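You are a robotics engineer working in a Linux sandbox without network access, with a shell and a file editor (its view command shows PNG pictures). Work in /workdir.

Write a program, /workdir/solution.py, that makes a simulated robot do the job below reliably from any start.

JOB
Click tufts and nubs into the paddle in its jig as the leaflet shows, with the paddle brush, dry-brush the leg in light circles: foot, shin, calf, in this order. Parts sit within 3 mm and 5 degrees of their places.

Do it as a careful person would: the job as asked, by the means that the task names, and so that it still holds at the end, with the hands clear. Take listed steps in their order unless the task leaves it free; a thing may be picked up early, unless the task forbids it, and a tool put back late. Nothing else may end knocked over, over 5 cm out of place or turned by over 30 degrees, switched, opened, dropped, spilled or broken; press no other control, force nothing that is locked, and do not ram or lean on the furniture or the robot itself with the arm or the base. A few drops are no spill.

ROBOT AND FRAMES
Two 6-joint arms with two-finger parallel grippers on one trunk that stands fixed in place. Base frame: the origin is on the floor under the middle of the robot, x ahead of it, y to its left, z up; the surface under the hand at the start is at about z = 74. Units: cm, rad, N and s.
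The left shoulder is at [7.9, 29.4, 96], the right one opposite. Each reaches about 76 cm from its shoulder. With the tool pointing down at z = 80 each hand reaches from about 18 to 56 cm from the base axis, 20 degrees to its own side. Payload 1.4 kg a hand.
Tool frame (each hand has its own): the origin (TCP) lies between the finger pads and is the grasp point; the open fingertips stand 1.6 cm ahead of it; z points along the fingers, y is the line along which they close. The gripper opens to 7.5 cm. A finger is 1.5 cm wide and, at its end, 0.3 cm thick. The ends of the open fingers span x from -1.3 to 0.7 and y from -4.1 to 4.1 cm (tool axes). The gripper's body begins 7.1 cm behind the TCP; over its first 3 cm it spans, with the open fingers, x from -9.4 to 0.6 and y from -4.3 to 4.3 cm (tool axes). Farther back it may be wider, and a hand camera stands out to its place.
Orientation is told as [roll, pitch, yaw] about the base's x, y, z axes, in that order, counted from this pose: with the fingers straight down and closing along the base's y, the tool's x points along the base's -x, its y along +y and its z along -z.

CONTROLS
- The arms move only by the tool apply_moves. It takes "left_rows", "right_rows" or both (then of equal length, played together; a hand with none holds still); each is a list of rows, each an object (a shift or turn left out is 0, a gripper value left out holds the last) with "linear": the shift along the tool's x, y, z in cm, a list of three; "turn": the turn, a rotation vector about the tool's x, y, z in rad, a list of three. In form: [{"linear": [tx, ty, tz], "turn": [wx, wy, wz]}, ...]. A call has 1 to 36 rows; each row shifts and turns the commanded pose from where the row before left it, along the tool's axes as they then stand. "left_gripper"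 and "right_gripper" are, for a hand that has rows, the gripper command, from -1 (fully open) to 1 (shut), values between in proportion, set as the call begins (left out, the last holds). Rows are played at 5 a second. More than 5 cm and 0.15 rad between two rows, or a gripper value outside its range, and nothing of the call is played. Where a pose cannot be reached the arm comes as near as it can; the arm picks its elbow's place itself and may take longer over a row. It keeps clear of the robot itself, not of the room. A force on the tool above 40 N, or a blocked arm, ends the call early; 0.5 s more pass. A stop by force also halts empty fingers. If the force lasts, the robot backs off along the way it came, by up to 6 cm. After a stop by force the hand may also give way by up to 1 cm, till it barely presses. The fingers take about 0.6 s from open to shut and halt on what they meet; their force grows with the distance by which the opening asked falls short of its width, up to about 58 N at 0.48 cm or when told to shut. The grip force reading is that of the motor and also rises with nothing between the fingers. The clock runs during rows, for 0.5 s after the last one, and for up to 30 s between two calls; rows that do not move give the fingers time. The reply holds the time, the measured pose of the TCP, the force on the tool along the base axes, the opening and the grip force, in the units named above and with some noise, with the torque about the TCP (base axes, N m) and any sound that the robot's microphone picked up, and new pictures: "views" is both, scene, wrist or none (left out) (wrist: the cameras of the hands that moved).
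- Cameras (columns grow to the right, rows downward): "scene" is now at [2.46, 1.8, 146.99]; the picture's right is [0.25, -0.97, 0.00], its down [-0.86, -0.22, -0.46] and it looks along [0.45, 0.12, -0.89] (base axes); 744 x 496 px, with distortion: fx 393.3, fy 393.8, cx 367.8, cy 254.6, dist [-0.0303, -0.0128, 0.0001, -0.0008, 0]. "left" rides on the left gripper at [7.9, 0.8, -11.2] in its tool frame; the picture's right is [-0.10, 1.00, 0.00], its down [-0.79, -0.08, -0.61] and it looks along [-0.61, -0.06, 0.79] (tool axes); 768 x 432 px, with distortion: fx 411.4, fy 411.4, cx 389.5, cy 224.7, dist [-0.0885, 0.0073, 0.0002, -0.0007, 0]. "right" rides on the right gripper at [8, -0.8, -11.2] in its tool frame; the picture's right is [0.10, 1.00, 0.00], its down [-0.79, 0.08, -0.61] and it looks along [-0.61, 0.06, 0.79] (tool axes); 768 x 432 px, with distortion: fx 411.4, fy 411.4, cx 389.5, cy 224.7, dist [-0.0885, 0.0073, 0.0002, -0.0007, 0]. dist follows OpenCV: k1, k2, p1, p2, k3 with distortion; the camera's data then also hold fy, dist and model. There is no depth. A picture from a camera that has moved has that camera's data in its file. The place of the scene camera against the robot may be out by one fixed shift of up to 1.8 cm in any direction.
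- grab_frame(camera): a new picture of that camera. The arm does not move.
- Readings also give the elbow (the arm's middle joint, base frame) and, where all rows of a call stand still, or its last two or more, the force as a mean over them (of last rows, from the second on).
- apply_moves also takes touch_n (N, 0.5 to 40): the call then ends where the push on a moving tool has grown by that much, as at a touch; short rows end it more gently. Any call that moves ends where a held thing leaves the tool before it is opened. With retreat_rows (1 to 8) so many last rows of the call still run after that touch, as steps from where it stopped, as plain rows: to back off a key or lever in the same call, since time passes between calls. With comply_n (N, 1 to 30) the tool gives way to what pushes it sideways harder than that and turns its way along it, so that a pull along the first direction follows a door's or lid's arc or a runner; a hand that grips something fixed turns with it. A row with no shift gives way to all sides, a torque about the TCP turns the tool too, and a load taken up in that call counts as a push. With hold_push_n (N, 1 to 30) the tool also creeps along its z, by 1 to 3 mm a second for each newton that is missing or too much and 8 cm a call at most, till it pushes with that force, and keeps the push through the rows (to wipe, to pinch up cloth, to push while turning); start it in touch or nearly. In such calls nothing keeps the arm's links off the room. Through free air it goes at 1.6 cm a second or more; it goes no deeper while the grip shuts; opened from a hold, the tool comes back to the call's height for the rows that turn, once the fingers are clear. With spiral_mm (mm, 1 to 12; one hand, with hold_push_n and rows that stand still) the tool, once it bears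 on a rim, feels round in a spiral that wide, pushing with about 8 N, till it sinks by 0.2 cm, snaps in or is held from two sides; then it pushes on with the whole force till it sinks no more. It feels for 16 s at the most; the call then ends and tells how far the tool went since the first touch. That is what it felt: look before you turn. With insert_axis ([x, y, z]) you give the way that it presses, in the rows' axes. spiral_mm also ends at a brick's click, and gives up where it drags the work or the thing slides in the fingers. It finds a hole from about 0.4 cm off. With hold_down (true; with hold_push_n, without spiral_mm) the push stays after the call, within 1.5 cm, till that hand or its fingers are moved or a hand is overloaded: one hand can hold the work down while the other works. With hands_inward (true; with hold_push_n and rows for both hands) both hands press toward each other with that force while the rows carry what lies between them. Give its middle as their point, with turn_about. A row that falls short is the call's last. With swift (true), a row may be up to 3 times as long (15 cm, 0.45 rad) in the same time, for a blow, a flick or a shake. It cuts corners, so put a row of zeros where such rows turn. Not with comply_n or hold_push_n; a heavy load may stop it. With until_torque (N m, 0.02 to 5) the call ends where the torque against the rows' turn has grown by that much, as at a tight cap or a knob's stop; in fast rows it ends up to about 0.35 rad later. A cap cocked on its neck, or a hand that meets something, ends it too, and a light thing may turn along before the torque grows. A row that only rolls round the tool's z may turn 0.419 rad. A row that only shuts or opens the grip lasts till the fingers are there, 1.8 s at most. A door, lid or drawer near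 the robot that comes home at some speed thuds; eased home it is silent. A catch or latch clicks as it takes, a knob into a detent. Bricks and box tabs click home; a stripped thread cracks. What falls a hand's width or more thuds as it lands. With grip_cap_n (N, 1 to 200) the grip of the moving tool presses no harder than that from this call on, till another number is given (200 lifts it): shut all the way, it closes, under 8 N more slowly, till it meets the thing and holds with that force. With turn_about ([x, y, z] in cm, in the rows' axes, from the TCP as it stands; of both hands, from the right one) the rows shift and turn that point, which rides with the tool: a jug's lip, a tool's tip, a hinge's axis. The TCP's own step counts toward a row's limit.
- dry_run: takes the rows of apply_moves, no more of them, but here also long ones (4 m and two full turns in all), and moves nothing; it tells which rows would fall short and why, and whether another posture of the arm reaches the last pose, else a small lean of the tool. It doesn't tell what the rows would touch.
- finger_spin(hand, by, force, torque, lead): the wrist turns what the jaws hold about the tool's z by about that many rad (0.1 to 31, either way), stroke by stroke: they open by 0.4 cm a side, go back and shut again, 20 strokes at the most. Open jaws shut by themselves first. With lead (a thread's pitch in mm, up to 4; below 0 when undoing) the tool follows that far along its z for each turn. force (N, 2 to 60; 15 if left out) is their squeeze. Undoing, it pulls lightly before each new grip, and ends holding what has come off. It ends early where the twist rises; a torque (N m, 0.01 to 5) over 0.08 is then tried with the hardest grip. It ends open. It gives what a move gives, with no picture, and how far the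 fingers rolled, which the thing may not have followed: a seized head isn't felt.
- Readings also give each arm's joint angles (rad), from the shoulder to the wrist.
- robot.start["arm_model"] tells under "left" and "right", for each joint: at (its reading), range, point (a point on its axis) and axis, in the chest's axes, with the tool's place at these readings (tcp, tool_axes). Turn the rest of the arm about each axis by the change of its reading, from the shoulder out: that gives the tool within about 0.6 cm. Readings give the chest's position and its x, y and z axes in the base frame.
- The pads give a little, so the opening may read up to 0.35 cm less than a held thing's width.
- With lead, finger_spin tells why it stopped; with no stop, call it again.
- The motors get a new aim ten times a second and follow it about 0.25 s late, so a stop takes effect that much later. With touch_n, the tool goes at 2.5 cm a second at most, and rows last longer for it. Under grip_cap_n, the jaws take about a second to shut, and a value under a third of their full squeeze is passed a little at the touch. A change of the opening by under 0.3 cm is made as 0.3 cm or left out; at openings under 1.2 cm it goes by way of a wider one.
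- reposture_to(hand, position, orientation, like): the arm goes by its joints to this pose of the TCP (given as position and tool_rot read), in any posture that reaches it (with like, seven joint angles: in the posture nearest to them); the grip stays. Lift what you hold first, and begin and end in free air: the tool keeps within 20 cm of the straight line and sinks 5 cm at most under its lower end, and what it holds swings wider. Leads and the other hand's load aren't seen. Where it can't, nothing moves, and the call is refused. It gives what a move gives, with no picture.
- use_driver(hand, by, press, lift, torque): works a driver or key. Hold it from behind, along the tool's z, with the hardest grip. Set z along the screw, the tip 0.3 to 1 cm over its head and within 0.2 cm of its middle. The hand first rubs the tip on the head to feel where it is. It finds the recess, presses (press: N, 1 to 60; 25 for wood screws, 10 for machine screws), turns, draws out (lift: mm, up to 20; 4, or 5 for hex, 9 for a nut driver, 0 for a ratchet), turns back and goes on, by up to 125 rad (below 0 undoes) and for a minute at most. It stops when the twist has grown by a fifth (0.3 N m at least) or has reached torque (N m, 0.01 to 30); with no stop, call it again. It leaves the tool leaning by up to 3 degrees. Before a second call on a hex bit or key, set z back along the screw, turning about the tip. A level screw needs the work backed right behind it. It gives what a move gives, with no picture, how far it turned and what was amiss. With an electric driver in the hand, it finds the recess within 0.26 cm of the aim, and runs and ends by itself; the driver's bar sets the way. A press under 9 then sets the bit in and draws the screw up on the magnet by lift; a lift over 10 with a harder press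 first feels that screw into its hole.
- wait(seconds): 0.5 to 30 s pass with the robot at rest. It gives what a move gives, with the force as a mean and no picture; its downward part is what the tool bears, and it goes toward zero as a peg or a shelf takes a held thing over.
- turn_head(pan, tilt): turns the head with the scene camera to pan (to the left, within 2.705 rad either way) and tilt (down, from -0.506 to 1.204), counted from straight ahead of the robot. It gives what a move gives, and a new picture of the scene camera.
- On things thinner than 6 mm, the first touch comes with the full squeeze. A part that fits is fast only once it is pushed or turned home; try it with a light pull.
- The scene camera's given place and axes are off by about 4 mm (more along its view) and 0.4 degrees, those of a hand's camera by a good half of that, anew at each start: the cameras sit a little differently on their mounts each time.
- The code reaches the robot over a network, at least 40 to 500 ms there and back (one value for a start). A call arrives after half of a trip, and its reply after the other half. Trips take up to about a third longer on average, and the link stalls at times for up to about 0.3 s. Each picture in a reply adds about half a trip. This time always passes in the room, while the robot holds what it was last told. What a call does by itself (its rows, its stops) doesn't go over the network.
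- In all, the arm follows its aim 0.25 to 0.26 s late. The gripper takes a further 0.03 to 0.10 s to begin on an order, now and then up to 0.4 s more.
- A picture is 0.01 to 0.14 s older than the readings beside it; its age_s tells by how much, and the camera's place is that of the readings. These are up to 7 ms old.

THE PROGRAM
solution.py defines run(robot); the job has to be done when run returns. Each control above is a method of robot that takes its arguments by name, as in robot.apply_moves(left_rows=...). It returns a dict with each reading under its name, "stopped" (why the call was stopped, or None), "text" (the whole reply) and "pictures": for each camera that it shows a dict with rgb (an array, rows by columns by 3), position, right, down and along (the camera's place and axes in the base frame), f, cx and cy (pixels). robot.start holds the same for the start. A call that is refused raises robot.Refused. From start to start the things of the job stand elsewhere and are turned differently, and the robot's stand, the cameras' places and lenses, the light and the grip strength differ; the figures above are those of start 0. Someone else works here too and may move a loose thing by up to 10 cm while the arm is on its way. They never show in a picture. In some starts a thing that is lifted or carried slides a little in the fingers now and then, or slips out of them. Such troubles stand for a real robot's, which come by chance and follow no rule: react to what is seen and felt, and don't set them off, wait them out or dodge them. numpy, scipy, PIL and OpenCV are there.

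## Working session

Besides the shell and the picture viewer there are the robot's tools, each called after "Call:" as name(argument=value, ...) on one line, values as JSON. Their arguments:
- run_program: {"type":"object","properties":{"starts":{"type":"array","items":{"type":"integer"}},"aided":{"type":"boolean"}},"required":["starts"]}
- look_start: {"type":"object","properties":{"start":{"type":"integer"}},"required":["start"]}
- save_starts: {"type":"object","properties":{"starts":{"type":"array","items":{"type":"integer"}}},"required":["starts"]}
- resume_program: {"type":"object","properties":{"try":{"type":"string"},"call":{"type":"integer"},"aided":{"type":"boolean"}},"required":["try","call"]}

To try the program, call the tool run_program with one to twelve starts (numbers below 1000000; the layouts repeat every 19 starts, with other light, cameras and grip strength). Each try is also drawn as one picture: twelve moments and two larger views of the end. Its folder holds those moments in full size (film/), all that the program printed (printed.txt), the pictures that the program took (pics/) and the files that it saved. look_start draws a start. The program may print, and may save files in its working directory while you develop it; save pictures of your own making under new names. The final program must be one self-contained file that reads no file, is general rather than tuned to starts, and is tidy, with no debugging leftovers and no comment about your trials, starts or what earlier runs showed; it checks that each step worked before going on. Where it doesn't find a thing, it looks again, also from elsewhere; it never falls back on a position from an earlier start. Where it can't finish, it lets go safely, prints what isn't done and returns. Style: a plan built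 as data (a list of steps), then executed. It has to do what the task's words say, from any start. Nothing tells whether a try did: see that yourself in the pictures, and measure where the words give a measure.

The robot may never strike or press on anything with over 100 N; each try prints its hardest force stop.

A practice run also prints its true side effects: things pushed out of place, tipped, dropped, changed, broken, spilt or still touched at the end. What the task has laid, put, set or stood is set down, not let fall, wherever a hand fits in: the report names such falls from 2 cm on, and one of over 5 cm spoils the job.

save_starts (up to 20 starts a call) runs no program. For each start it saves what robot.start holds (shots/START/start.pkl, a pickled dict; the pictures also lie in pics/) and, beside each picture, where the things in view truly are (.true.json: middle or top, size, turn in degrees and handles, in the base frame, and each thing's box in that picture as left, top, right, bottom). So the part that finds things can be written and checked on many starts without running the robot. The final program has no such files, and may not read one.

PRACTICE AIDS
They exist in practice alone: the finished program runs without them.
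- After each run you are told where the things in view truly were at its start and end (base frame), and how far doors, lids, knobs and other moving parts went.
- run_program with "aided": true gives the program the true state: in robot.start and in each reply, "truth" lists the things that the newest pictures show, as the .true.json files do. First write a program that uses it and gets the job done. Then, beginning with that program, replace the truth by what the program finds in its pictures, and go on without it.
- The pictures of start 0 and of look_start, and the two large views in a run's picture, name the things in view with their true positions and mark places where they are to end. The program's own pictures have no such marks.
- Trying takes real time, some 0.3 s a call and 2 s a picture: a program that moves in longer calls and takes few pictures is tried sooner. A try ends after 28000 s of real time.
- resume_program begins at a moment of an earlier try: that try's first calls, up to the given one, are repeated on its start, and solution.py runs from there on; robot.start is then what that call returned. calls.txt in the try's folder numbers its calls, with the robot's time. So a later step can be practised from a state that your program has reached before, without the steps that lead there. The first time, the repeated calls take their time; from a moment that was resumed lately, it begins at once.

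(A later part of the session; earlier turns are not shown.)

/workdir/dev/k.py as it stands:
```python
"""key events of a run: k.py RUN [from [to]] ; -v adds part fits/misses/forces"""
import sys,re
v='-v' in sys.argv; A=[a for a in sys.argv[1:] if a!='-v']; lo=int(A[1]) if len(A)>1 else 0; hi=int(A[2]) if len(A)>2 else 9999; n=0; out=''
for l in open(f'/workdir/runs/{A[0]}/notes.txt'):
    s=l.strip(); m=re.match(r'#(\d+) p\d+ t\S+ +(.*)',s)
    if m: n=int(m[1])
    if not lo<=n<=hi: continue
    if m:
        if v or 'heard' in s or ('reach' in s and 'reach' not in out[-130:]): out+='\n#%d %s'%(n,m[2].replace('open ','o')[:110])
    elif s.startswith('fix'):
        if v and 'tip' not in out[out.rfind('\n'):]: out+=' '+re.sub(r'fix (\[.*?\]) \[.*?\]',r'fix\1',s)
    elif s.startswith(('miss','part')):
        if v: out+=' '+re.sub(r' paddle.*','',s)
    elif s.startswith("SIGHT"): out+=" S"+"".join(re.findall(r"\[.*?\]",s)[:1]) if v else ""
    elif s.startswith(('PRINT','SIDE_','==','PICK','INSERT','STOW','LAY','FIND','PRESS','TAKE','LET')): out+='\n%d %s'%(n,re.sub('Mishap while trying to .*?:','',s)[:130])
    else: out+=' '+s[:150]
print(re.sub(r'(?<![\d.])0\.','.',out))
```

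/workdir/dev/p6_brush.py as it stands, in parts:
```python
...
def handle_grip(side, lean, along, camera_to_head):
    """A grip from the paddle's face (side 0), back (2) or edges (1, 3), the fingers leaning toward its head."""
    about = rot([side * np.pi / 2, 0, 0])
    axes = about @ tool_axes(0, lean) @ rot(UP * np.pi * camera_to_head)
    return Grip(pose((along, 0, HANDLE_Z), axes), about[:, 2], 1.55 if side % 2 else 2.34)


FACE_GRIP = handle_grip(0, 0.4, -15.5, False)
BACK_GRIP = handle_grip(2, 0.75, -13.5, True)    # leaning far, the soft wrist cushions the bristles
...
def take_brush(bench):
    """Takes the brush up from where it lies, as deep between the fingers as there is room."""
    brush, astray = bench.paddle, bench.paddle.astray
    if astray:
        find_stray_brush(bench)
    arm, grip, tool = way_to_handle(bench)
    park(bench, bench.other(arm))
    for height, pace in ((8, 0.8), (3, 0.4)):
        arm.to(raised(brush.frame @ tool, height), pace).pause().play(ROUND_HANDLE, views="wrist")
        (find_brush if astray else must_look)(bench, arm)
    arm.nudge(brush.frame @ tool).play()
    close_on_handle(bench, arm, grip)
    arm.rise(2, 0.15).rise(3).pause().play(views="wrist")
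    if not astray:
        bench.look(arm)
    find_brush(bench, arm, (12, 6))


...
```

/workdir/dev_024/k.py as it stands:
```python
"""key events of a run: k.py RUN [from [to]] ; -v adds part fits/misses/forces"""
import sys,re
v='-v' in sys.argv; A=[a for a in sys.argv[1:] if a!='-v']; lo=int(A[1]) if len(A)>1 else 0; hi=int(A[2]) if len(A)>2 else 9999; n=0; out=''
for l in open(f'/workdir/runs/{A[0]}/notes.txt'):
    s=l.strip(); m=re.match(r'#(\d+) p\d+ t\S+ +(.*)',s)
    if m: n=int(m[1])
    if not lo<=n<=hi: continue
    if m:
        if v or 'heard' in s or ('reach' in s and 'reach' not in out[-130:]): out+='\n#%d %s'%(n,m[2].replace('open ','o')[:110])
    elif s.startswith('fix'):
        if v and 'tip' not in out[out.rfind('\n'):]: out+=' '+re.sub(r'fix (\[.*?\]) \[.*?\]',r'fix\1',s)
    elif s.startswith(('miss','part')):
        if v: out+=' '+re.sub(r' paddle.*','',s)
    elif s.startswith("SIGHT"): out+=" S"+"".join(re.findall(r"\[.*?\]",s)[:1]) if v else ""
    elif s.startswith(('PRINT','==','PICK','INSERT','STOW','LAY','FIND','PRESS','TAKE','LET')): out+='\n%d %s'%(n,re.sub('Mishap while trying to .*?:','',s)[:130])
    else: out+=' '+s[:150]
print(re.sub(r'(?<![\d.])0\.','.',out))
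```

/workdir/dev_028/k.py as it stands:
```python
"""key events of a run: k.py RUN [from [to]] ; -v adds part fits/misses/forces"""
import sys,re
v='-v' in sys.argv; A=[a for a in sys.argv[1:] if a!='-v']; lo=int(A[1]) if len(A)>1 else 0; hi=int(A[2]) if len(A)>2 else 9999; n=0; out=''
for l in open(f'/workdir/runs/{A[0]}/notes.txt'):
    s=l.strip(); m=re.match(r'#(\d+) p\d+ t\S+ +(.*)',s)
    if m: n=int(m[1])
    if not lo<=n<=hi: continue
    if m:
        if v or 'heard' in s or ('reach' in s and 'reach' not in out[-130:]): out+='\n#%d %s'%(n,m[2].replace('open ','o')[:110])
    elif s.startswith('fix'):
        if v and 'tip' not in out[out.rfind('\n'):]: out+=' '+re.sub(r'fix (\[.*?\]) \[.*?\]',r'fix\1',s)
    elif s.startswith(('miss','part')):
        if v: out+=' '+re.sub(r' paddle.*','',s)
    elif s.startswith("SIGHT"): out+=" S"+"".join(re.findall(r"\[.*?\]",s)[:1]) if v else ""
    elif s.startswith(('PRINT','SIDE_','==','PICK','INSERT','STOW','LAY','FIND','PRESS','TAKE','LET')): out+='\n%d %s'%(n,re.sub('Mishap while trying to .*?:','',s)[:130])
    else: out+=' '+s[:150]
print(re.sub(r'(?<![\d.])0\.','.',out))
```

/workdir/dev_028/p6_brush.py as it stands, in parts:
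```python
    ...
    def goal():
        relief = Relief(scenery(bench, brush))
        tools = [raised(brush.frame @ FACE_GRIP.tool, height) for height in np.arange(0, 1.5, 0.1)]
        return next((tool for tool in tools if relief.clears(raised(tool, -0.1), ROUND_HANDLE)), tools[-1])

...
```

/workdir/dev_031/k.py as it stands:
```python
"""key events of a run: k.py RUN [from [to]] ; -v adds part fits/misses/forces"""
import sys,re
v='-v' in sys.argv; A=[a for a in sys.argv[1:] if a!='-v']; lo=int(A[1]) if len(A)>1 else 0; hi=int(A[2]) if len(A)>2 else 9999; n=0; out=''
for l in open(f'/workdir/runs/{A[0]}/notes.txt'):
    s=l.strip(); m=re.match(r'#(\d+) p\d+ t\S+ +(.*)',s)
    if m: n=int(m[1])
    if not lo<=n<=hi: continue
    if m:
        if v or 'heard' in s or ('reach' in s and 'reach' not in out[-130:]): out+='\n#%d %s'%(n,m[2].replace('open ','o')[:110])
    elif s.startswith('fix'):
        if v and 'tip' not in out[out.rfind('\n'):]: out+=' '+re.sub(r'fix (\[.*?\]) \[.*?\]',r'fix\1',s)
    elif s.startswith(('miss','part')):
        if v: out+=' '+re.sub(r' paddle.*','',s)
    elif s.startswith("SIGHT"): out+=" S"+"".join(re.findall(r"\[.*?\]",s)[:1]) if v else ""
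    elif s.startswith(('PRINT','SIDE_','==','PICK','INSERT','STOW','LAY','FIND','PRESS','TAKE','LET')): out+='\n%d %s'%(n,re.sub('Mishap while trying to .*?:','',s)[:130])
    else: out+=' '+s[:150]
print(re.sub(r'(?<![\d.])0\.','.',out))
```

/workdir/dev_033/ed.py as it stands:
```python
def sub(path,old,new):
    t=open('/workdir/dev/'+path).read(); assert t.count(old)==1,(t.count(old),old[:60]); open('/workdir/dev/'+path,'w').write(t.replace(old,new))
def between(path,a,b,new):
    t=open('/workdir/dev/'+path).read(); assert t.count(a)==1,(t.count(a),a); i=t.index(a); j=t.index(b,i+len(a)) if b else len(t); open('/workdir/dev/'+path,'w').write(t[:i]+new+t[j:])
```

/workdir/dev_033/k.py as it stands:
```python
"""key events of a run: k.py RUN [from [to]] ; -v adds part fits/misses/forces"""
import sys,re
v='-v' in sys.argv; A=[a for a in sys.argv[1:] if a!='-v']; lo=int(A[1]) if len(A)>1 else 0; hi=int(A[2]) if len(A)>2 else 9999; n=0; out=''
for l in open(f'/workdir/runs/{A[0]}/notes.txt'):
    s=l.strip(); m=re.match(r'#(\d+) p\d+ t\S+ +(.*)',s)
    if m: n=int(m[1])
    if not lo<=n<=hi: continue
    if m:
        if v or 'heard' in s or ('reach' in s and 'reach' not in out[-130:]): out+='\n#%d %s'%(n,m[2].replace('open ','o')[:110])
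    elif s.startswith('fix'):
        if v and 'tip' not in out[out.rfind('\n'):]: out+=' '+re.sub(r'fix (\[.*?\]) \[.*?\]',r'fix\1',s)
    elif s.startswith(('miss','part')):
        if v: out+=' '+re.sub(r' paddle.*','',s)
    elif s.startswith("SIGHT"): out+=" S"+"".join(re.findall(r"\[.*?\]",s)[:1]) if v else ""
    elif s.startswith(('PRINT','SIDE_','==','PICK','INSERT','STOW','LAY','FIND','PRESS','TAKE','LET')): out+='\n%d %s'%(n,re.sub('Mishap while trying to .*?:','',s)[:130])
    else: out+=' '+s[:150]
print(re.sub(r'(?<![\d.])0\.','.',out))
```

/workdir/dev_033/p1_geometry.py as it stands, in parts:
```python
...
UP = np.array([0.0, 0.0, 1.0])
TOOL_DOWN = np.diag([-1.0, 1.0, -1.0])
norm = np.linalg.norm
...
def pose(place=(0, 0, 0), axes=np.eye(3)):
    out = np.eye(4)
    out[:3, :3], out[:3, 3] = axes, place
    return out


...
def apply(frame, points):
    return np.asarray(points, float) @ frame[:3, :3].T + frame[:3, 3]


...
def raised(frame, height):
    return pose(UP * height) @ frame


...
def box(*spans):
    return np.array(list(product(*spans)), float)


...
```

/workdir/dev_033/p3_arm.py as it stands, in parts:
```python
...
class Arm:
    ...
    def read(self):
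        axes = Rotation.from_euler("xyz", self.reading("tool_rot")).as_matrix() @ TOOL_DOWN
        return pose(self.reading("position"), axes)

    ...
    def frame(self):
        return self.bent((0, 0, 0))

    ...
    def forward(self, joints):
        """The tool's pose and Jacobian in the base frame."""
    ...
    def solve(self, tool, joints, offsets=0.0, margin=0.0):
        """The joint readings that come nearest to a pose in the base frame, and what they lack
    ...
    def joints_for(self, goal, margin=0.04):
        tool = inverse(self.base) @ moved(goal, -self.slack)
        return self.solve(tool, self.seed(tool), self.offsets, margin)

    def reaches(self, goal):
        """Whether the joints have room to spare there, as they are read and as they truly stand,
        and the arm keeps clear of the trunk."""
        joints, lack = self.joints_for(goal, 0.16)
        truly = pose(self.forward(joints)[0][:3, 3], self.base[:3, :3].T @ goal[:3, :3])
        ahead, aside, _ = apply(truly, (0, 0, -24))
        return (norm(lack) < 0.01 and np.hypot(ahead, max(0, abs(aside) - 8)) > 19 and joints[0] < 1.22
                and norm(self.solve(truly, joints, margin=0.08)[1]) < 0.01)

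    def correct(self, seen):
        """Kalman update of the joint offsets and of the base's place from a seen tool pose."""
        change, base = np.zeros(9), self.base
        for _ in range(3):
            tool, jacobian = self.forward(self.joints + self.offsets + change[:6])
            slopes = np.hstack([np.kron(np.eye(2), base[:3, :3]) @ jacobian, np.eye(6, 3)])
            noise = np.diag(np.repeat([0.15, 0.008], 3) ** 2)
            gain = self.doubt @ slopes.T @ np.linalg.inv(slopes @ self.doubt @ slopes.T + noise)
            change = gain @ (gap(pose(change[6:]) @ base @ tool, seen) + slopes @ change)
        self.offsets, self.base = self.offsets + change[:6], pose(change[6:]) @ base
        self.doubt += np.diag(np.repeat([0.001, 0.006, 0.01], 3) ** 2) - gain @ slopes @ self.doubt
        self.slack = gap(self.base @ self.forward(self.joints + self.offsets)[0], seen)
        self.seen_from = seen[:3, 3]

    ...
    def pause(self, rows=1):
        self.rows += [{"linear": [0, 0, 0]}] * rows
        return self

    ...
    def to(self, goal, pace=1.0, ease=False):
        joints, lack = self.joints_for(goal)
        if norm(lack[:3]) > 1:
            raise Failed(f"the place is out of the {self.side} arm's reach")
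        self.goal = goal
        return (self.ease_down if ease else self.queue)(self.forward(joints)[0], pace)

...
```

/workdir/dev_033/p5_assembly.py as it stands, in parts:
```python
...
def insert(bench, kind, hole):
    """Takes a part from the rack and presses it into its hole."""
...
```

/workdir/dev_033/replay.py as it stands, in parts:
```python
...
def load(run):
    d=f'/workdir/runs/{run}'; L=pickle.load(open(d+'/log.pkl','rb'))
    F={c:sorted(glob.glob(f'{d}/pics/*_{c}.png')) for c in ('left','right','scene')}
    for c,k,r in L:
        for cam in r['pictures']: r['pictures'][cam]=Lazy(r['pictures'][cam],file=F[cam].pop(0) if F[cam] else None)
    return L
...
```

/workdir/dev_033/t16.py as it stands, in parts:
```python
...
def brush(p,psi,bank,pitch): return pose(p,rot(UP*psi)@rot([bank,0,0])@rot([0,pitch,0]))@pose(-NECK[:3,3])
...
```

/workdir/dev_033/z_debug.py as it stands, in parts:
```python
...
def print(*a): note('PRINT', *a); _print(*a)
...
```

```bash
cd /workdir; for s in 208 211 214; do echo "=== $s"; python3 dev/k.py 034_start$s 150 500 -v | sed -e 's/sup [-0-9. ]\{40,\}/.../' | grep -B7 "PRINT  \(stopped\|the left\)" | grep -v "^[0-9]* \(==\|TAKE\)"| cut -c1-300 | head -34; done
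```

```text
=== 208
#218 L9 o7.50 F[-1.0, -1.8, -1.2]
#219 turn_head HEAD [-1.50 17.50 78.20] -.61 1.0
#220 L17 o7.50 F[-1.2, -.1, -.2] fix[.04 -.01 .07] tip [-15.86 25.83 89.82] ...TRUTH [37.9, 36.0, 80.8] 146 [76.9, 84.7] dir [.82 -.56 .09] mine [-8.58 20.58 80.95] 145.3 [.82 -.57 .08] WAY left False False [.00 -.00 -1.00] -15.8 .4 [-.00 .00 .00 .00 .00 .00]
#221 L31 o4.69 F[2.1, 2.4, -1.4] BRUSH True .72 [.32 -.12 .82 .39 .47 -.76] TRUTH [37.9, 36.0, 80.8] 146 [76.9, 84.7] dir [.82 -.56 .09] mine [-8.46 20.10 80.23] 145.6 [.83 -.56 .08]
#222 L5 o4.67 F[-1.7, .3, 2.8] BRUSH True .52 [.14 .64 .10 .03 -.26 5.39] TRUTH [37.3, 35.7, 81.1] 162 [76.1, 86.0] dir [.79 -.53 .29] mine [-8.84 19.36 80.67] 145.7 [.77 -.62 .13] miss [.55 .29 -3.19]
#223 L6 o4.57 F[-7.4, 4.4, 20.5] TRUTH [36.8, 35.2, 81.2] 156 [74.9, 87.5] dir [.73 -.57 .37] mine [-8.84 19.36 80.67] 145.7 [.77 -.62 .13]
#224 L2 o.00 F[-3.9, -1.4, 7.5]
224 PRINT  the left hand missed the handle. RECOVER
--
229 FIND_STRAY_BRUSH
#230 turn_head HEAD [.50 20.00 78.20] -.35 1.0
#231 L5 o7.46 F[2.7, 1.3, 1.3] fix[-.04 .02 -.11] tip [-16.71 20.17 89.57] ...TRUTH [38.4, 36.4, 80.6] 157 [77.5, 83.7] dir [.91 -.42 .07] mine [-7.90 21.26 80.50] 156.9 [.90 -.43 .08] WAY left False False [.00 -.00 -1.00] -15.8 .4 [.00 -.00 .00 -.00 -.00 -.00]
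#232 L26 o4.67 F[2.4, 2.2, .3] BRUSH True .74 [-.77 .22 .67 .79 -.31 -1.09] TRUTH [38.4, 36.4, 80.6] 157 [77.5, 83.7] dir [.91 -.42 .07] mine [-8.73 21.18 79.88] 157.8 [.91 -.42 .06]
#233 L5 o4.67 F[-1.2, -.2, 2.7] BRUSH False .27 [.00 -.00 .00 .00 .00 .00] TRUTH [37.8, 36.0, 80.9] 165 [76.6, 85.3] dir [.84 -.48 .25] mine [-8.73 21.18 79.88] 157.8 [.91 -.42 .06] miss [.30 .37 -2.93]
#234 L6 o4.66 F[-2.9, 2.6, 4.8] stops so far: 1, the hardest at 51 N | stopped in row 6 (left hand): the force on t
234 PRINT  stopped in row 6 (left hand): the force on the tool passed its limit at 51 N (the readings are from after the stop). RECOVER
=== 211
233 FIND_STRAY_BRUSH
#234 turn_head HEAD [-13.00 14.00 78.20] -1.13 1.0
#235 L9 o7.50 F[-.1, 1.1, 1.1] fix[-.08 .10 .18] tip [-27.26 21.72 90.02] ...TRUTH [39.5, 25.3, 80.1] 148 [75.2, 85.1] dir [.34 -.92 .17] mine [-16.26 19.76 79.63] 132.0 [.38 -.92 .14] WAY left False False [.00 -.00 -1.00] -15.8 .4 [.04 -.18 -.17 .00 .00 -.00]
#236 L21 o4.70 F[.4, .2, .9] BRUSH True .86 [.29 .12 .60 -.16 .42 -.42] TRUTH [39.5, 25.3, 80.1] 148 [75.2, 85.1] dir [.34 -.92 .17] mine [-15.79 19.58 79.21] 132.1 [.38 -.91 .15]
#237 L5 o4.68 F[-2.4, 1.4, 4.2] BRUSH True .73 [-.46 -.19 .51 -.46 -.33 2.09] TRUTH [40.0, 25.4, 79.9] 145 [74.0, 85.8] dir [.23 -.94 .24] mine [-15.53 20.13 78.86] 132.6 [.36 -.93 .12] miss [.53 1.07 -3.28]
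#238 L7 o4.59 F[-24.0, 6.2, 26.3] TRUTH [40.9, 25.2, 79.8] 141 [73.8, 85.9] dir [.17 -.96 .23] mine [-15.53 20.13 78.86] 132.6 [.36 -.93 .12]
#239 L2 o.00 F[-16.5, 2.0, 13.0]
239 PRINT  the left hand missed the handle. RECOVER
--
244 FIND_STRAY_BRUSH
#245 turn_head HEAD [-13.00 14.00 78.20] -1.31 1.0
#246 L9 o7.50 F[-1.0, .1, 1.9] fix[-.02 .01 -.07] tip [-25.99 21.97 89.79] ...TRUTH [41.0, 25.3, 80.0] 141 [74.1, 85.8] dir [.16 -.96 .23] mine [-15.70 20.20 80.16] 132.2 [.19 -.96 .21] WAY left False False [.00 -.00 -1.00] -14.7 .2 [.02 -.06 -.06 -.00 -.00 .00]
#247 L20 o4.70 F[-.1, .3, 2.7] BRUSH True .89 [.03 .31 1.44 -.46 .51 -.20] TRUTH [41.0, 25.3, 80.0] 141 [74.1, 85.8] dir [.16 -.96 .23] mine [-14.84 20.08 79.01] 132.5 [.18 -.96 .22]
#248 L5 o4.73 F[-8.5, .4, 5.9] BRUSH False .14 [-.00 -.00 -.00 .00 .00 .00] TRUTH [39.6, 24.3, 79.2] 90 [72.7, 85.7] dir [.02 -.98 .19] mine [-14.84 20.08 79.01] 132.5 [.18 -.96 .22] miss [1.29 1.08 -2.25]
#249 L6 o4.68 F[-8.1, -.9, 9.4] stops so far: 1, the hardest at 47 N | stopped in row 6 (left hand): the force on 
249 PRINT  stopped in row 6 (left hand): the force on the tool passed its limit at 47 N (the readings are from after the stop). RECOVER
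=== 214
169 FIND_STRAY_BRUSH
#170 turn_head HEAD [-2.00 -15.50 78.20] -.52 1.0
#171 L13 o7.49 F[-2.7, 1.9, -1.0] fix[-.18 .08 .00] tip [-17.88 -5.86 89.76] ...TRUTH [38.2, 8.5, 77.4] 0 [76.6, 78.2] dir [.85 -.52 .00] mine [-8.15 -11.79 77.46] .3 [.85 -.53 -.00] WAY left False False [.00 .00 1.00] -17.3 .6 [-.00 -.00 -.00 -.00 .00 .00]
#172 L5 o4.71 F[.8, -.9, 1.3] BRUSH True .91 [.10 -.09 .12 -.38 -.72 .15] TRUTH [38.2, 8.5, 77.4] 0 [76.6, 78.2] dir [.85 -.52 .00] mine [-8.10 -11.92 77.62] .7 [.85 -.52 .01]
#173 L4 o4.71 F[2.3, -1.0, 6.3] stops so far: 1, the hardest at 49 N | stopped in row 4 (left hand): the force on t
173 PRINT  stopped in row 4 (left hand): the force on the tool passed its limit at 49 N (the readings are from after the stop) (hand o RECOVER
--
178 FIND_STRAY_BRUSH
#179 turn_head stops so far: 1, the hardest at 49 N HEAD [-2.00 -15.50 78.20] -.52 1.0
#180 L13 o7.49 F[-2.3, 1.5, -1.3] stops so far: 1, the hardest at 49 N fix[.01 .05 -.02] tip [-17.60 -5.56 89.63] ...TRUTH [38.2, 8.5, 77.4] 0 [76.6, 78.2] dir [.85 -.52 .00] mine [-8.14 -11.80 77.45] .4 [.85 -.53 -.00] WAY left False False [.00 .00 1.00] -17.3 .6 [-.00 .00 -.00 .00 -.00 -.00]
#181 L4 o4.71 F[3.6, -1.8, .5] stops so far: 1, the hardest at 49 N BRUSH True .92 [.18 -.12 .19 .13 -1.05 .20] TRUTH [38.2, 8.5, 77.4] 0 [76.6, 78.2] dir [.85 -.52 .00] mine [-8.04 -11.99 77.69] 1.1 [.85 -.52 .02]
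#182 L4 o4.71 F[3.3, -.6, 5.5] stops so far: 2, the hardest at 49 N | stopped in row 4 (left hand): the force on t
182 PRINT  stopped in row 4 (left hand): the force on the tool passed its limit at 48 N (the readings are from after the stop) (hand o RECOVER
--
187 FIND_STRAY_BRUSH
#188 turn_head stops so far: 2, the hardest at 49 N HEAD [-2.00 -15.50 78.20] -.52 1.0
#189 L13 o7.49 F[-2.0, .8, -.1] stops so far: 2, the hardest at 49 N fix[.00 -.05 .03] tip [-17.46 -5.98 89.68] ...TRUTH [38.2, 8.5, 77.4] 0 [76.6, 78.2] dir [.85 -.52 .00] mine [-8.11 -11.83 77.40] .4 [.85 -.53 .00] WAY left False False [.00 .00 1.00] -17.3 .6 [-.00 -.00 -.00 .00 -.00 -.00]
#190 L5 o4.71 F[2.2, -2.5, -.1] stops so far: 2, the hardest at 49 N BRUSH True .89 [.09 -.11 .24 .07 -.67 .16] TRUTH [38.2, 8.5, 77.4] 0 [76.6, 78.2] dir [.85 -.52 .00] mine [-8.07 -11.96 77.68] .9 [.85 -.52 .01]
#191 L4 o4.71 F[3.3, -1.3, 7.3] stops so far: 3, the hardest at 49 N | stopped in row 4 (left hand): the force on t
191 PRINT  stopped in row 4 (left hand): the force on the tool passed its limit at 47 N (the readings are from after the stop) (hand o RECOVER
--
225 FIND_STRAY_BRUSH
#226 turn_head stops so far: 3, the hardest at 49 N HEAD [-.50 19.00 78.20] -.35 1.0
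#227 L5 o7.49 F[1.9, .4, .9] stops so far: 3, the hardest at 49 N fix[-.04 .17 .19] tip [-17.76 17.63 89.90] ...TRUTH [37.5, 40.8, 80.7] 149 [76.8, 84.6] dir [.92 -.38 .09] mine [-8.52 20.82 80.37] 148.8 [.91 -.40 .11] WAY left False False [.00 -.00 -1.00] -15.8 .4 [.00 -.00 .00 .00 .00 .00]
#228 L26 o4.71 F[-.1, -1.7, 2.2] stops so far: 3, the hardest at 49 N BRUSH True .72 [-1.04 .61 .71 .71 -.71 -2.39] TRUTH [37.5, 40.8, 80.7] 149 [76.8, 84.6] dir [.92 -.38 .09] mine [-9.74 20.48 79.86] 149.6 [.92 -.38 .08]
#229 L5 o4.68 F[.4, .6, 2.8] stops so far: 3, the hardest at 49 N BRUSH True .63 [.41 .10 .20 .17 -.06 5.33] TRUTH [37.1, 40.5, 80.9] 159 [75.8, 85.9] dir [.88 -.40 .26] mine [-9.54 19.93 79.91] 149.8 [.88 -.45 .12] miss [.60 .31 -3.57]
#230 L7 o4.68 F[-1.6, 2.5, 5.0] stops so far: 4, the hardest at 49 N | stopped in row 7 (left hand): the force on t
230 PRINT  stopped in row 7 (left hand): the force on the tool passed its limit at 43 N (the readings are from after the stop). RECOVER
```

```bash
cd /workdir; cat > dev/an50.py <<'E'
import pickle,glob,numpy as np
exec(open('dev/p1_geometry.py').read())
np.set_printoptions(precision=1,suppress=True,linewidth=200)
rows=[]
for f in sorted(glob.glob('runs/0[23]*/log.pkl')):
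    L=pickle.load(open(f,'rb'))
    for i,(c,k,r) in enumerate(L):
        for s in ('left','right'):
            if s+'_rows' in k:
                T=pose(r[s+'_position'],Rotation.from_euler('xyz',r[s+'_tool_rot']).as_matrix()@TOOL_DOWN)
                sh=np.array([7.9,29.4*(1 if s=='left' else -1),96])
                w=apply(T,(0,0,-24));cam=apply(T,(9,0,-12))
                rows.append((norm((w-sh)[:2]),f[5:17],i,s,w,cam,"robot's body" in r['text'],np.array(r[s+'_joint angles'])))
rows.sort(key=lambda r:r[0])
for r in rows[:14]: print(round(r[0],1),*r[1:])
print([round(rows[int(len(rows)*q)][0],1) for q in (.001,.003,.01,.03)])
for r in rows:
    if r[6]: print(round(r[0],1),*r[1:])
E
python3 dev/an50.py
```

```text
8.0 034_start213 278 left [ 15.8  28.4 122.9] [ 13.   27.2 108.2] False [ 0.4 -0.5  0.   2.1  1.1  1.3 -0.1]
8.7 034_start213 185 left [ 16.5  28.3 123. ] [ 13.3  27.2 108.4] False [ 0.4 -0.5  0.   2.1  1.1  1.3 -0.1]
8.9 034_start213 225 left [ 16.7  28.3 122.9] [ 13.4  27.3 108.3] False [ 0.4 -0.5  0.   2.1  1.1  1.3 -0.1]
9.2 024_start118 173 left [ 17.   28.4 123.2] [ 13.7  27.3 108.6] False [ 0.4 -0.5  0.   2.   1.1  1.3 -0.1]
9.4 024_start118 225 left [ 17.2  28.2 123.4] [ 14.   27.  108.8] False [ 0.4 -0.5  0.   2.   1.1  1.3 -0.1]
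9.6 033_start205 175 left [ 17.5  28.7 122.8] [ 14.2  26.6 108.3] False [ 0.4 -0.5  0.   2.   1.1  1.2 -0.1]
9.6 032_start205 168 left [ 17.5  28.9 122.9] [ 14.1  26.8 108.4] False [ 0.3 -0.5  0.   2.   1.1  1.2 -0.1]
9.7 034_start205 191 left [ 17.5  28.7 123.1] [ 14.2  26.7 108.6] False [ 0.3 -0.5  0.   2.   1.1  1.2 -0.1]
9.7 034_start205 273 left [ 17.6  28.8 122.8] [ 14.3  26.7 108.3] False [ 0.3 -0.5  0.   2.   1.1  1.2 -0.1]
9.8 034_start205 222 left [ 17.6  28.6 122.5] [ 14.3  26.5 108. ] False [ 0.4 -0.5  0.   2.1  1.1  1.2 -0.1]
9.9 031_start54/ 214 left [ 17.8  29.1 115.7] [ 11.6  31.1 102.2] True [ 0.1 -0.4  0.   2.4  1.   1.6 -0.1]
10.2 032_start205 198 left [ 18.1  29.2 123. ] [ 14.5  27.1 108.6] False [ 0.3 -0.4  0.   2.   1.1  1.2 -0.1]
10.3 032_start208 198 left [ 17.9  31.6 102.7] [18.7 38.6 89.5] False [ 0.1 -0.2  0.   2.8  0.1  1.6 -0.9]
10.3 032_start208 197 left [ 18.   31.8 107.8] [18.7 38.7 94.5] False [ 0.1 -0.4  0.   2.7  0.4  1.6 -0.9]
[np.float64(11.0), np.float64(11.8), np.float64(12.9), np.float64(17.3)]
9.9 031_start54/ 214 left [ 17.8  29.1 115.7] [ 11.6  31.1 102.2] True [ 0.1 -0.4  0.   2.4  1.   1.6 -0.1]
13.4 034_start214 182 left [ 18.4  21.  101. ] [17.4 22.2 86.1] True [ 0.6  0.   0.   2.6 -0.1  1.6 -0. ]
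13.5 034_start214 173 left [ 18.2  20.7 101.1] [17.4 22.  86.2] True [ 0.6  0.   0.   2.6 -0.1  1.6 -0. ]
13.6 034_start214 191 left [ 18.5  20.9 101.1] [17.4 22.2 86.1] True [ 0.6  0.   0.   2.6 -0.1  1.6 -0. ]
14.8 022_start3/l 86 left [12.8 15.5 94. ] [26.5 20.4 90.5] True [ 0.7  0.3  0.   2.8  1.5  3.1 -2.1]
14.8 022_start3/l 82 left [12.8 15.4 94. ] [26.5 20.5 90.5] True [ 0.7  0.3  0.   2.8  1.5  3.1 -2.1]
14.8 022_start3/l 84 left [12.8 15.4 94. ] [26.5 20.4 90.5] True [ 0.7  0.3  0.   2.8  1.5  3.1 -2.1]
15.0 022_start3/l 106 left [15.1 16.3 93.4] [27.9 23.3 89.8] True [ 0.5  0.4  0.   2.8  1.5  3.1 -2. ]
15.0 022_start3/l 102 left [14.7 16.  93.7] [27.7 22.4 90. ] True [ 0.6  0.4  0.   2.8  1.5  3.1 -2. ]
15.1 022_start3/l 121 left [15.8 16.5 93.7] [28.3 23.9 90. ] True [ 0.5  0.4  0.   2.8  1.5  3.1 -2.1]
15.1 022_start3/l 124 left [16.  16.6 93.6] [28.5 24.2 89.9] True [ 0.5  0.4  0.   2.8  1.5  3.1 -2. ]
15.2 022_start3/l 104 left [15.  16.  93.6] [27.9 22.8 89.9] True [ 0.6  0.4  0.   2.8  1.5  3.1 -2. ]
15.2 022_start3/l 80 left [12.7 15.  93.5] [26.4 20.  89.9] True [ 0.7  0.4  0.   2.8  1.5  3.1 -2. ]
15.2 022_start3/l 99 left [14.7 15.8 93.5] [27.8 22.2 89.7] True [ 0.6  0.4  0.   2.7  1.5  3.1 -2. ]
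15.3 022_start3/l 126 left [16.1 16.5 93.7] [28.6 24.  90.1] True [ 0.5  0.4  0.   2.7  1.5  3.1 -2. ]
15.3 022_start3/l 129 left [16.1 16.5 93.7] [28.6 24.  90.1] True [ 0.5  0.4  0.   2.7  1.5  3.1 -2. ]
15.5 022_start3/l 132 left [16.5 16.5 94. ] [29.  24.  90.8] True [ 0.5  0.4  0.   2.7  1.5  3.1 -2.1]
15.6 022_start3/l 134 left [16.6 16.4 93.7] [29.2 23.9 90.5] True [ 0.5  0.4  0.   2.7  1.5  3.1 -2. ]
15.7 022_start3/l 138 left [16.7 16.4 94. ] [29.2 24.1 90.6] True [ 0.5  0.4  0.   2.7  1.5  3.1 -2.1]
15.7 022_start3/l 143 left [16.7 16.4 93.6] [29.2 24.1 90.3] True [ 0.5  0.4  0.   2.7  1.5  3.1 -2. ]
15.8 022_start3/l 136 left [16.8 16.3 93.9] [29.3 23.9 90.4] True [ 0.5  0.4  0.   2.7  1.5  3.1 -2. ]
16.4 022_start3/l 146 left [17.7 16.2 94.2] [30.  24.1 91. ] True [ 0.5  0.4  0.   2.7  1.5  3.1 -2. ]
18.4 034_start213 164 left [ 19.6  15.2 101.3] [17.2 14.8 86.5] True [0.6 0.1 0.  2.5 0.1 1.8 0.5]
19.2 032_start209 357 right [ 21.3 -15.6  95.5] [32.5 -8.6 88.5] True [ 1.   0.4  0.   2.7 -1.   1.4 -1.5]
19.2 032_start209 356 right [ 21.3 -15.6  95.5] [32.6 -8.6 88.5] True [ 1.   0.4  0.   2.7 -1.   1.4 -1.5]
19.3 034_start213 293 left [ 19.8  14.3 101.1] [17.3 14.  86.3] True [0.7 0.2 0.  2.5 0.1 1.8 0.6]
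19.3 032_start209 359 right [ 21.3 -15.5  95.7] [32.6 -8.4 89. ] True [ 1.   0.4  0.   2.7 -1.   1.4 -1.5]
19.4 034_start205 183 left [ 19.5  13.9 101.9] [15.2 13.7 87.5] True [0.8 0.2 0.  2.4 0.1 1.7 0.5]
21.6 034_start215 172 left [ 20.1  11.6 101.4] [16.4 12.6 86.9] True [0.8 0.3 0.  2.3 0.2 1.8 0.5]
35.5 033_start207 325 left [ 19.5  -4.1 101.4] [17.9 -6.4 86.6] True [1.  0.5 0.  1.9 0.7 2.  1.7]
```

```bash
cd /workdir; python3 - <<'E'
import pickle
for run,c in (('034_start213',164),('034_start213',293),('034_start205',183),('034_start215',172),('033_start207',325),('034_start214',173),('031_start54',214),('022_start3',86)):
    L=pickle.load(open(f'runs/{run}/log.pkl','rb')); r=L[c][2]
    print(run,c,[l for l in r['text'].split('\n') if "robot's body" in l],r['left_ft_force'],r['left_position'],r['left_tool_rot'])
E
python3 dev/k.py 034_start213 162 167 -v | cut -c1-260;  python3 dev/k.py 034_start213 288 296 -v | cut -c1-260
```

```text
034_start213 164 ["left hand out of reach, approached as far as the arm can: row 3 (row 3: the arm would meet the robot's body; short by 0.6 cm and 0.0 rad)"] [0.5, 0.3, 2.1] [30.79, 13.75, 80.16] [-0.038, -0.489, -0.046]
034_start213 293 ["left hand out of reach, approached as far as the arm can: row 2 (row 2: the arm would meet the robot's body; short by 0.5 cm and 0.0 rad)"] [-0.2, 0.3, -0.3] [30.73, 13.41, 79.77] [-0.024, -0.473, -0.026]
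034_start205 183 ["left hand out of reach, approached as far as the arm can: row 4 (row 4: the arm would meet the robot's body; short by 0.6 cm and 0.0 rad)"] [0.2, 1.3, 2.6] [27.24, 9.21, 79.66] [-0.105, -0.373, -0.257]
034_start215 172 ["left hand out of reach, approached as far as the arm can: row 3 (row 3: the arm would meet the robot's body; short by 0.7 cm and 0.0 rad)"] [0.6, 0.6, 1.2] [28.87, 9.43, 79.15] [0.007, -0.385, -0.258]
033_start207 325 ["left hand out of reach, approached as far as the arm can: row 2 (row 2: the arm would meet the robot's body; short by 0.6 cm and 0.0 rad)"] [-0.1, -0.1, 1.3] [28.62, 1.65, 79.96] [-0.059, -0.464, 0.693]
034_start214 173 ["stopped in row 4 (left hand): the force on the tool passed its limit at 49 N (the readings are from after the stop) (hand on the robot's body); the commanded pose is now the measured one"] [2.3, -1.0, 6.3] [28.78, 14.05, 80.6] [0.047, -0.546, -0.649]
031_start54 214 ["left hand out of reach, approached as far as the arm can: row 9 (row 9: the arm would meet the robot's body; short by 2.0 cm and 0.087 rad)"] [6.5, -0.4, 9.0] [22.65, 29.22, 92.23] [0.05, -0.199, -0.218]
022_start3 86 ["left hand out of reach, approached as far as the arm can: row 4 (row 4: the arm would meet the robot's body; short by 0.3 cm and 0.017 rad)"] [-0.1, -0.7, -0.7] [26.61, 35.07, 93.84] [-1.562, -0.387, 2.524]

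#162 L11 o4.69 F[-1.7, 1.3, -.6] fix[-.04 .10 -.27] tip [-15.41 .44 83.48] sup .83
#163 L4 o4.69 F[-.9, .3, 1.6] fix[.10 -.08 .00] tip [-14.81 .20 78.78] sup .79 miss [.18 .08 -2.81]
#164 L6 o4.69 F[.5, .3, 2.1] left hand out of reach, approached as far as the arm can: row 3 (row 3: the arm woul TRUTH [39.6, 15.3, 77.4] 0 [76.6, 78.2] dir [1.00 -.02 .00] mine [-6.74 .09 77.40] .0 [1.00 -.03 .00]
#165 L2 o2.31 F[-3.1, 2.4, 1.9] GRIP [-.07 .00 1.76 .00 .30 -.00]
#166 L6 o2.31 F[-.1, -.1, -3.7] fix[-.12 .09 -.01] tip [-14.96 .49 82.58] sup .78 BRUSH True .86 [.11 .08 -.12 -.35 -.38 .87] TRUTH [39.3, 15.5, 82.1] 1 [81.2, 83.1] dir [1.00 -.02 -.02] mine [-6.88 .32 82.07] .3 [1.00 -.02 -.00]
166 == drop DROP 1
#167 L11 o2.31 F[-3.5, 1.0, -4.0]

#288 L9 o2.34 F[-1.8, 1.5, -.1] fix[.02 .07 .06] tip [-15.55 .47 80.93] sup .8 BRUSH True .97 [.03 -.00 -.02 -.25 -.06 -.05] TRUTH [38.8, 15.5, 82.1] 2 [80.8, 83.3] dir [1.00 .00 -.02] mine [-7.57 .39 82.10] 1.3 [1.00 -.01 -.02] miss [.55 -.34 -1.04]
#289 L9 o2.34 F[.3, .2, .3]
#290 grab_frame fix[.16 -.08 -.08] tip [-14.75 .00 79.84] sup .86 miss [-.24 .09 -1.37]
#291 L8 o2.34 F[-.6, 1.7, .3] miss [.03 -.01 -1.00]
#292 L3 o2.34 F[.5, .2, .6] miss [-.12 .04 -1.46]
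#293 L4 o2.34 F[-.2, .3, -.3] left hand out of reach, approached as far as the arm can: row 2 (row 2: the arm wo
#294 L1 o4.72 F[1.4, -1.4, -1.0]
#295 L8 o4.72 F[-3.4, 1.2, -1.1] fix[-.11 -.04 .07] tip [-5.34 -.25 87.49] sup .84 BRUSH True .78 [.12 -.13 .03 -.24 .29 -.45] TRUTH [39.4, 15.1, 77.4] 0 [76.6, 78.2] dir [1.00 .00 .00] mine [-6.88 -.16 77.41] .4 [1.00 -.01 -.01]
295 == make sure that all parts are still in
295 == take the hands away
#296 L10 o4.72 F[-2.2, -.3, -2.0]
296 PRINT Done.
```

```bash
cd /workdir; cat > dev/an51.py <<'E'
import pickle,glob,numpy as np
exec(open('dev/p1_geometry.py').read())
np.set_printoptions(precision=1,suppress=True,linewidth=200)
rows=[];per={}
CB=box((5.5, 10.5), (-3.4, 3.4), (-9.5, -13.5))
for f in sorted(glob.glob('runs/0[23]*/log.pkl')):
    L=pickle.load(open(f,'rb'))
    for i,(c,k,r) in enumerate(L):
        for s in ('left','right'):
            if s+'_rows' in k:
                T=pose(r[s+'_position'],Rotation.from_euler('xyz',r[s+'_tool_rot']).as_matrix()@TOOL_DOWN)
                cam=apply(T,(9,0,-12))
                if cam[2]<89 and cam[0]<20.5:
                    rows.append((cam[0],f[5:17],i,s,cam,"robot's body" in r['text'],round(r[s+'_tool_rot'][2],2)))
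                    if cam[2]<86.3: per[f]=min(per.get(f,99),cam[0])
rows.sort(key=lambda r:r[0])
seen=set()
for r in rows[:110]:
    if (r[1],round(r[4][2])) in seen and not r[5]: continue
    seen.add((r[1],round(r[4][2]))); print(*r[1:])
print(np.sort(list(per.values())))
E
python3 dev/an51.py | tail -75
```

```text
034_start205 183 left [15.2 13.7 87.5] True -0.26
034_start215 171 left [16.3 12.7 88. ] False -0.26
034_start215 172 left [16.4 12.6 86.9] True -0.26
034_start213 291 left [17.1 14.2 87.5] False -0.03
034_start213 292 left [17.2 14.1 86.5] False -0.03
034_start213 165 left [17.2 14.7 86.5] False -0.04
034_start213 164 left [17.2 14.8 86.5] True -0.05
034_start213 293 left [17.3 14.  86.3] True -0.03
034_start213 289 left [17.3 14.1 88.8] False -0.03
034_start214 173 left [17.4 22.  86.2] True -0.65
024_start118 237 left [17.4 14.6 89. ] False -0.02
034_start214 191 left [17.4 22.2 86.1] True -0.64
034_start214 182 left [17.4 22.2 86.1] True -0.64
024_start118 239 left [17.4 14.3 87.4] False -0.03
032_start208 170 left [17.5 14.6 87.7] False 0.03
024_start118 164 left [17.6 14.7 87.8] False -0.03
024_start118 241 left [17.6 14.2 85.2] False -0.02
028_start113 274 left [17.6 13.5 87.2] False 0.06
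028_start113 275 left [17.6 13.3 86.5] False 0.05
033_start208 172 left [17.6 14.9 87.8] False 0.01
034_start208 191 left [17.7 15.4 87.4] False -0.36
034_start208 178 left [17.7 14.7 87.7] False 0.02
034_start208 322 left [17.7 14.2 85.8] False 0.03
024_start114 240 left [17.7 15.  86.3] False -0.01
032_start209 160 left [17.7 15.4 87.8] False -0.02
028_start113 272 left [17.7 13.3 88.5] False 0.05
034_start208 323 left [17.7 14.2 84.5] False 0.03
024_start114 241 left [17.8 15.  85. ] False -0.01
024_start114 239 left [17.8 15.  87.2] False -0.01
028_start113 276 left [17.8 13.2 85.2] False 0.06
033_start207 324 left [17.8 -6.3 87. ] False 0.69
028_start113 175 left [17.8 14.7 87.7] False 0.03
032_start201 168 left [17.8 14.9 87.7] False 0.0
033_start207 327 left [17.8 -6.4 86.5] False 0.69
033_start207 325 left [17.9 -6.4 86.6] True 0.69
031_start43/ 160 left [17.9 21.1 88.2] False -0.09
034_start214 200 left [17.9 21.8 85.1] False -0.64
032_start209 161 left [17.9 15.1 85. ] False -0.02
028_start117 229 left [17.9 15.  88.6] False 0.01
032_start208 171 left [17.9 14.6 84.9] False 0.04
028_start117 232 left [17.9 15.1 86.5] False 0.01
024_start114 237 left [18.  14.9 88.4] False -0.01
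034_start208 324 left [18.  14.1 84.5] False 0.04
033_start209 309 left [18.  15.2 87.1] False -0.02
032_start201 170 left [18.  15.  84.9] False 0.01
033_start209 308 left [18.  15.2 88. ] False -0.02
034_start214 203 left [18.  21.8 87. ] False -0.64
034_start214 201 left [18.  21.7 82.4] False -0.64
028_start117 231 left [18.1 15.1 87.6] False 0.01
033_start209 166 left [18.1 15.6 85. ] False -0.02
032_start204 157 left [18.1 19.7 87.9] False 0.04
031_start41/ 159 left [18.1 15.7 88. ] False -0.02
033_start209 310 left [18.1 15.1 85.6] False -0.02
028_start117 233 left [18.2 15.  84.9] False 0.01
034_start214 312 left [18.2 20.8 88.5] False -0.07
031_start43/ 161 left [18.2 21.  85.2] False -0.08
033_start208 174 left [18.2 14.8 84.7] False 0.02
034_start212 278 left [18.3 15.  86.7] False 0.0
024_start120 239 left [18.3 15.3 87.8] False -0.02
034_start215 277 left [18.3 14.9 85.3] False -0.01
034_start215 273 left [18.3 14.9 89. ] False -0.01
024_start120 240 left [18.3 15.3 87. ] False -0.02
034_start212 277 left [18.3 15.2 87.6] False 0.01
034_start211 207 left [18.3 16.  87.9] False -0.43
033_start204 160 left [18.3 19.3 87.9] False 0.05
034_start212 275 left [18.3 15.1 88.9] False 0.01
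033_start204 316 left [18.3 18.9 89. ] False 0.07
024_start123 175 left [18.3 15.3 88.2] False -0.01
[17.4 17.4 17.6 17.7 17.7 17.8 17.9 17.9 18.  18.1 18.2 18.2 18.2 18.3 18.4 18.4 18.4 18.4 18.4 18.4 18.5 18.6 18.7 18.7 18.7 18.9 18.9 18.9]
```

```bash
cd /workdir; python3 - <<'E'
import sys; sys.path.insert(0,'dev')
from ed import *
P='p6_brush.py'
sub(P,'FACE_GRIP = handle_grip(0, 0.4, -15.5, False)','FACE_GRIP = handle_grip(0, 0.3, -15, False)')
sub(P,'''    for height, pace in ((8, 0.8), (3, 0.4)):
        arm.to(raised(brush.frame @ tool, height), pace).pause()''','''    way = UP @ brush.frame[:3, :3] @ tool[:3, :3] * (1, 0, 1)       # upward, but between the fingers
    for distance, pace in ((8, 0.8), (3, 0.4)):
        arm.to(brush.frame @ tool @ pose(way * distance / norm(way)), pace).pause()''')
P='p3_arm.py'
between(P,'''        """Whether the joints have room''','    def correct(','''        """Whether the joints have room to spare there, as they are read and as they truly stand,
        the wrist keeps clear of the trunk, and the camera of the ledge below the shoulders."""
        joints, lack = self.joints_for(goal, 0.16)
        truly = pose(self.forward(joints)[0][:3, 3], self.base[:3, :3].T @ goal[:3, :3])
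        wrist, camera = apply(truly, [(0, 0, -24), (9, 0, -12)])
        clear = np.hypot(wrist[0], max(0, abs(wrist[1]) - 8)) > 19 and (camera[0] > 18 or camera[2] > 89)
        return (clear and norm(lack) < 0.01 and joints[0] < 1.22
                and norm(self.solve(truly, joints, margin=0.08)[1]) < 0.01)

''')
E
python3 - <<'E'
import pickle,glob,collections
# all "out of reach" notices in recent full runs
for f in sorted(glob.glob('/workdir/runs/0*/log.pkl')):
    if f.split('/')[3][:3] not in ('024','028','032','033','034'): continue
    L=pickle.load(open(f,'rb'))
    for i,(c,k,r) in enumerate(L):
        for l in r['text'].split('\n'):
            if 'out of reach' in l:
                s='left' if l.startswith('left') else 'right'
                print(f.split('/')[3],i,s,r[s+'_position'],r[s+'_tool_rot'],l[l.index('can:')+5:][:120])
E
python3 dev/k.py 034_start207 150 500 | grep -n "PRINT\|DROP\|WAY\|LAY\|== \|FIND" | cut -c1-200 | sed -e 's/sup .*TRUTH/.../' | head -40
```

```text
032_start209 356 right [27.26, 4.79, 84.33] [-1.079, -0.164, 2.77] row 9 (row 9: the arm would meet the robot's body; short by 1.0 cm and 0.0 rad)
032_start209 357 right [27.27, 4.82, 84.37] [-1.082, -0.162, 2.77] row 1 (row 1: the arm would meet the robot's body; short by 0.6 cm and 0.0 rad)
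032_start209 359 right [27.32, 5.0, 84.82] [-1.096, -0.143, 2.782] row 1 (row 1: the arm would meet the robot's body; short by 1.3 cm and 0.0 rad)
033_start207 325 left [28.62, 1.65, 79.96] [-0.059, -0.464, 0.693] row 2 (row 2: the arm would meet the robot's body; short by 0.6 cm and 0.0 rad)
033_start217 237 left [48.28, 26.32, 80.91] [1.068, -0.134, -0.522] row 1 (row 1: the arm can't take that pose from this posture; short by 0.0 cm and 0.052 rad)
034_start205 183 left [27.24, 9.21, 79.66] [-0.105, -0.373, -0.257] row 4 (row 4: the arm would meet the robot's body; short by 0.6 cm and 0.0 rad)
034_start213 164 left [30.79, 13.75, 80.16] [-0.038, -0.489, -0.046] row 3 (row 3: the arm would meet the robot's body; short by 0.6 cm and 0.0 rad)
034_start213 293 left [30.73, 13.41, 79.77] [-0.024, -0.473, -0.026] row 2 (row 2: the arm would meet the robot's body; short by 0.5 cm and 0.0 rad)
034_start215 172 left [28.87, 9.43, 79.15] [0.007, -0.385, -0.258] row 3 (row 3: the arm would meet the robot's body; short by 0.7 cm and 0.0 rad)
4:163 == click a pale part into the fourth left hole
8:177 == see where the leg lies now
9:179 == take the brush
10:179 TAKE_BRUSH WAY left True False [.00 .00 1.00] -15.5 .4 [-.00 .00 -.00 -.00 -.00 .00] TRUTH [44.9, 10.6, 77.4] 0 [76.6, 78.2] dir [1.00 -.02 .00] mine [-6.51 .31 77.40] .0 [1.00 -.02 .00] GRIP [
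11:184 == drop DROP 1
13:190 == hold
15:190 FIND_STRAY_BRUSH HEAD [-5.50 -6.50 78.20] -.44 1.0 TRUTH [39.2, 7.1, 77.8] 8 [76.1, 79.4] dir [.92 -.40 .03] mine [-12.19 -3.13 77.82] 7.6 [.92 -.39 .03] WAY left True False [.00 .00 1.00] -15.
18:212 == drop DROP 3
20:217 == hold
22:217 FIND_STRAY_BRUSH HEAD [-2.00 10.50 78.20] -1.05 1.0 HEAD [-2.00 10.50 78.20] -1.05 1.0 HEAD [-2.00 10.50 78.20] -1.05 1.0 HEAD [-3.50 10.50 78.20] -1.13 1.0
23:230 PRINT  the brush is not to be seen. RECOVER
24:234 == hold
26:234 FIND_STRAY_BRUSH HEAD [-2.00 10.50 78.20] -1.05 1.0 HEAD [-2.00 10.50 78.20] -1.05 1.0 HEAD [-2.50 10.00 78.20] -1.13 1.0 HEAD [-2.00 10.50 78.20] -1.05 1.0
27:247 PRINT  the brush is not to be seen. RECOVER
28:251 == hold
30:251 FIND_STRAY_BRUSH HEAD [-2.00 10.50 78.20] -1.05 1.0 HEAD [-2.00 10.50 78.20] -1.05 1.0 HEAD [-2.00 10.50 78.20] -1.05 1.0 HEAD [-4.50 9.50 78.20] -1.48 1.0 TRUTH [43.0, 25.3, 83.9] 161 [78.7, 8
33:284 == brush the foot FLAKY foot 20.29 [20.3, 8.6, 45.3] TRUTH [38.9, 19.6, 88.8] 177 [87.3, 90.2] dir [.35 -.94 -.03] mine [-12.49 9.50 88.49] 177.7 [.36 -.93 -.03] TOUCH pitch 1.31 total [-.16 -.
34:296 == brush the shin FLAKY shin 19.03 [11.9, 19.0, 29.8] TRUTH [36.7, 29.7, 88.8] 177 [87.4, 90.2] dir [.63 -.77 -.05] mine [-14.92 19.59 88.39] 178.4 [.64 -.77 -.02] TOUCH pitch 1.53 total [-.16 
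35:308 == brush the calf FLAKY calf 29.74 [4.8, 1.8, 29.7] TRUTH [37.0, 41.8, 89.2] 179 [88.0, 90.3] dir [.86 -.50 -.02] mine [-14.87 31.93 88.59] 179.6 [.87 -.50 -.01] TOUCH pitch 1.5 total [-.16 -.0
36:320 == turn the bristles up
39:336 == put the brush back BRUSH True .95 [-.03 .00 -.01 -.41 .00 .18] TRUTH [44.0, 10.3, 87.8] 1 [86.9, 88.7] dir [1.00 .00 .00] mine [-7.21 .11 87.80] .3 [1.00 .02 -.00]
40:338 PRINT  stopped in row 5 (left hand): the held thing left the tool. RECOVER
41:343 == put the brush back
43:343 FIND_STRAY_BRUSH HEAD [-1.00 .00 78.20] .0 1.0 TRUTH [43.2, 10.5, 77.8] 8 [76.2, 79.4] dir [1.00 .00 .02] mine [-8.35 .36 78.08] 8.1 [1.00 .01 .01] WAY left True False [.00 .00 1.00] -15.5 .4 [
44:359 == make sure that all parts are still in
45:359 == take the hands away
46:360 PRINT Done.
```

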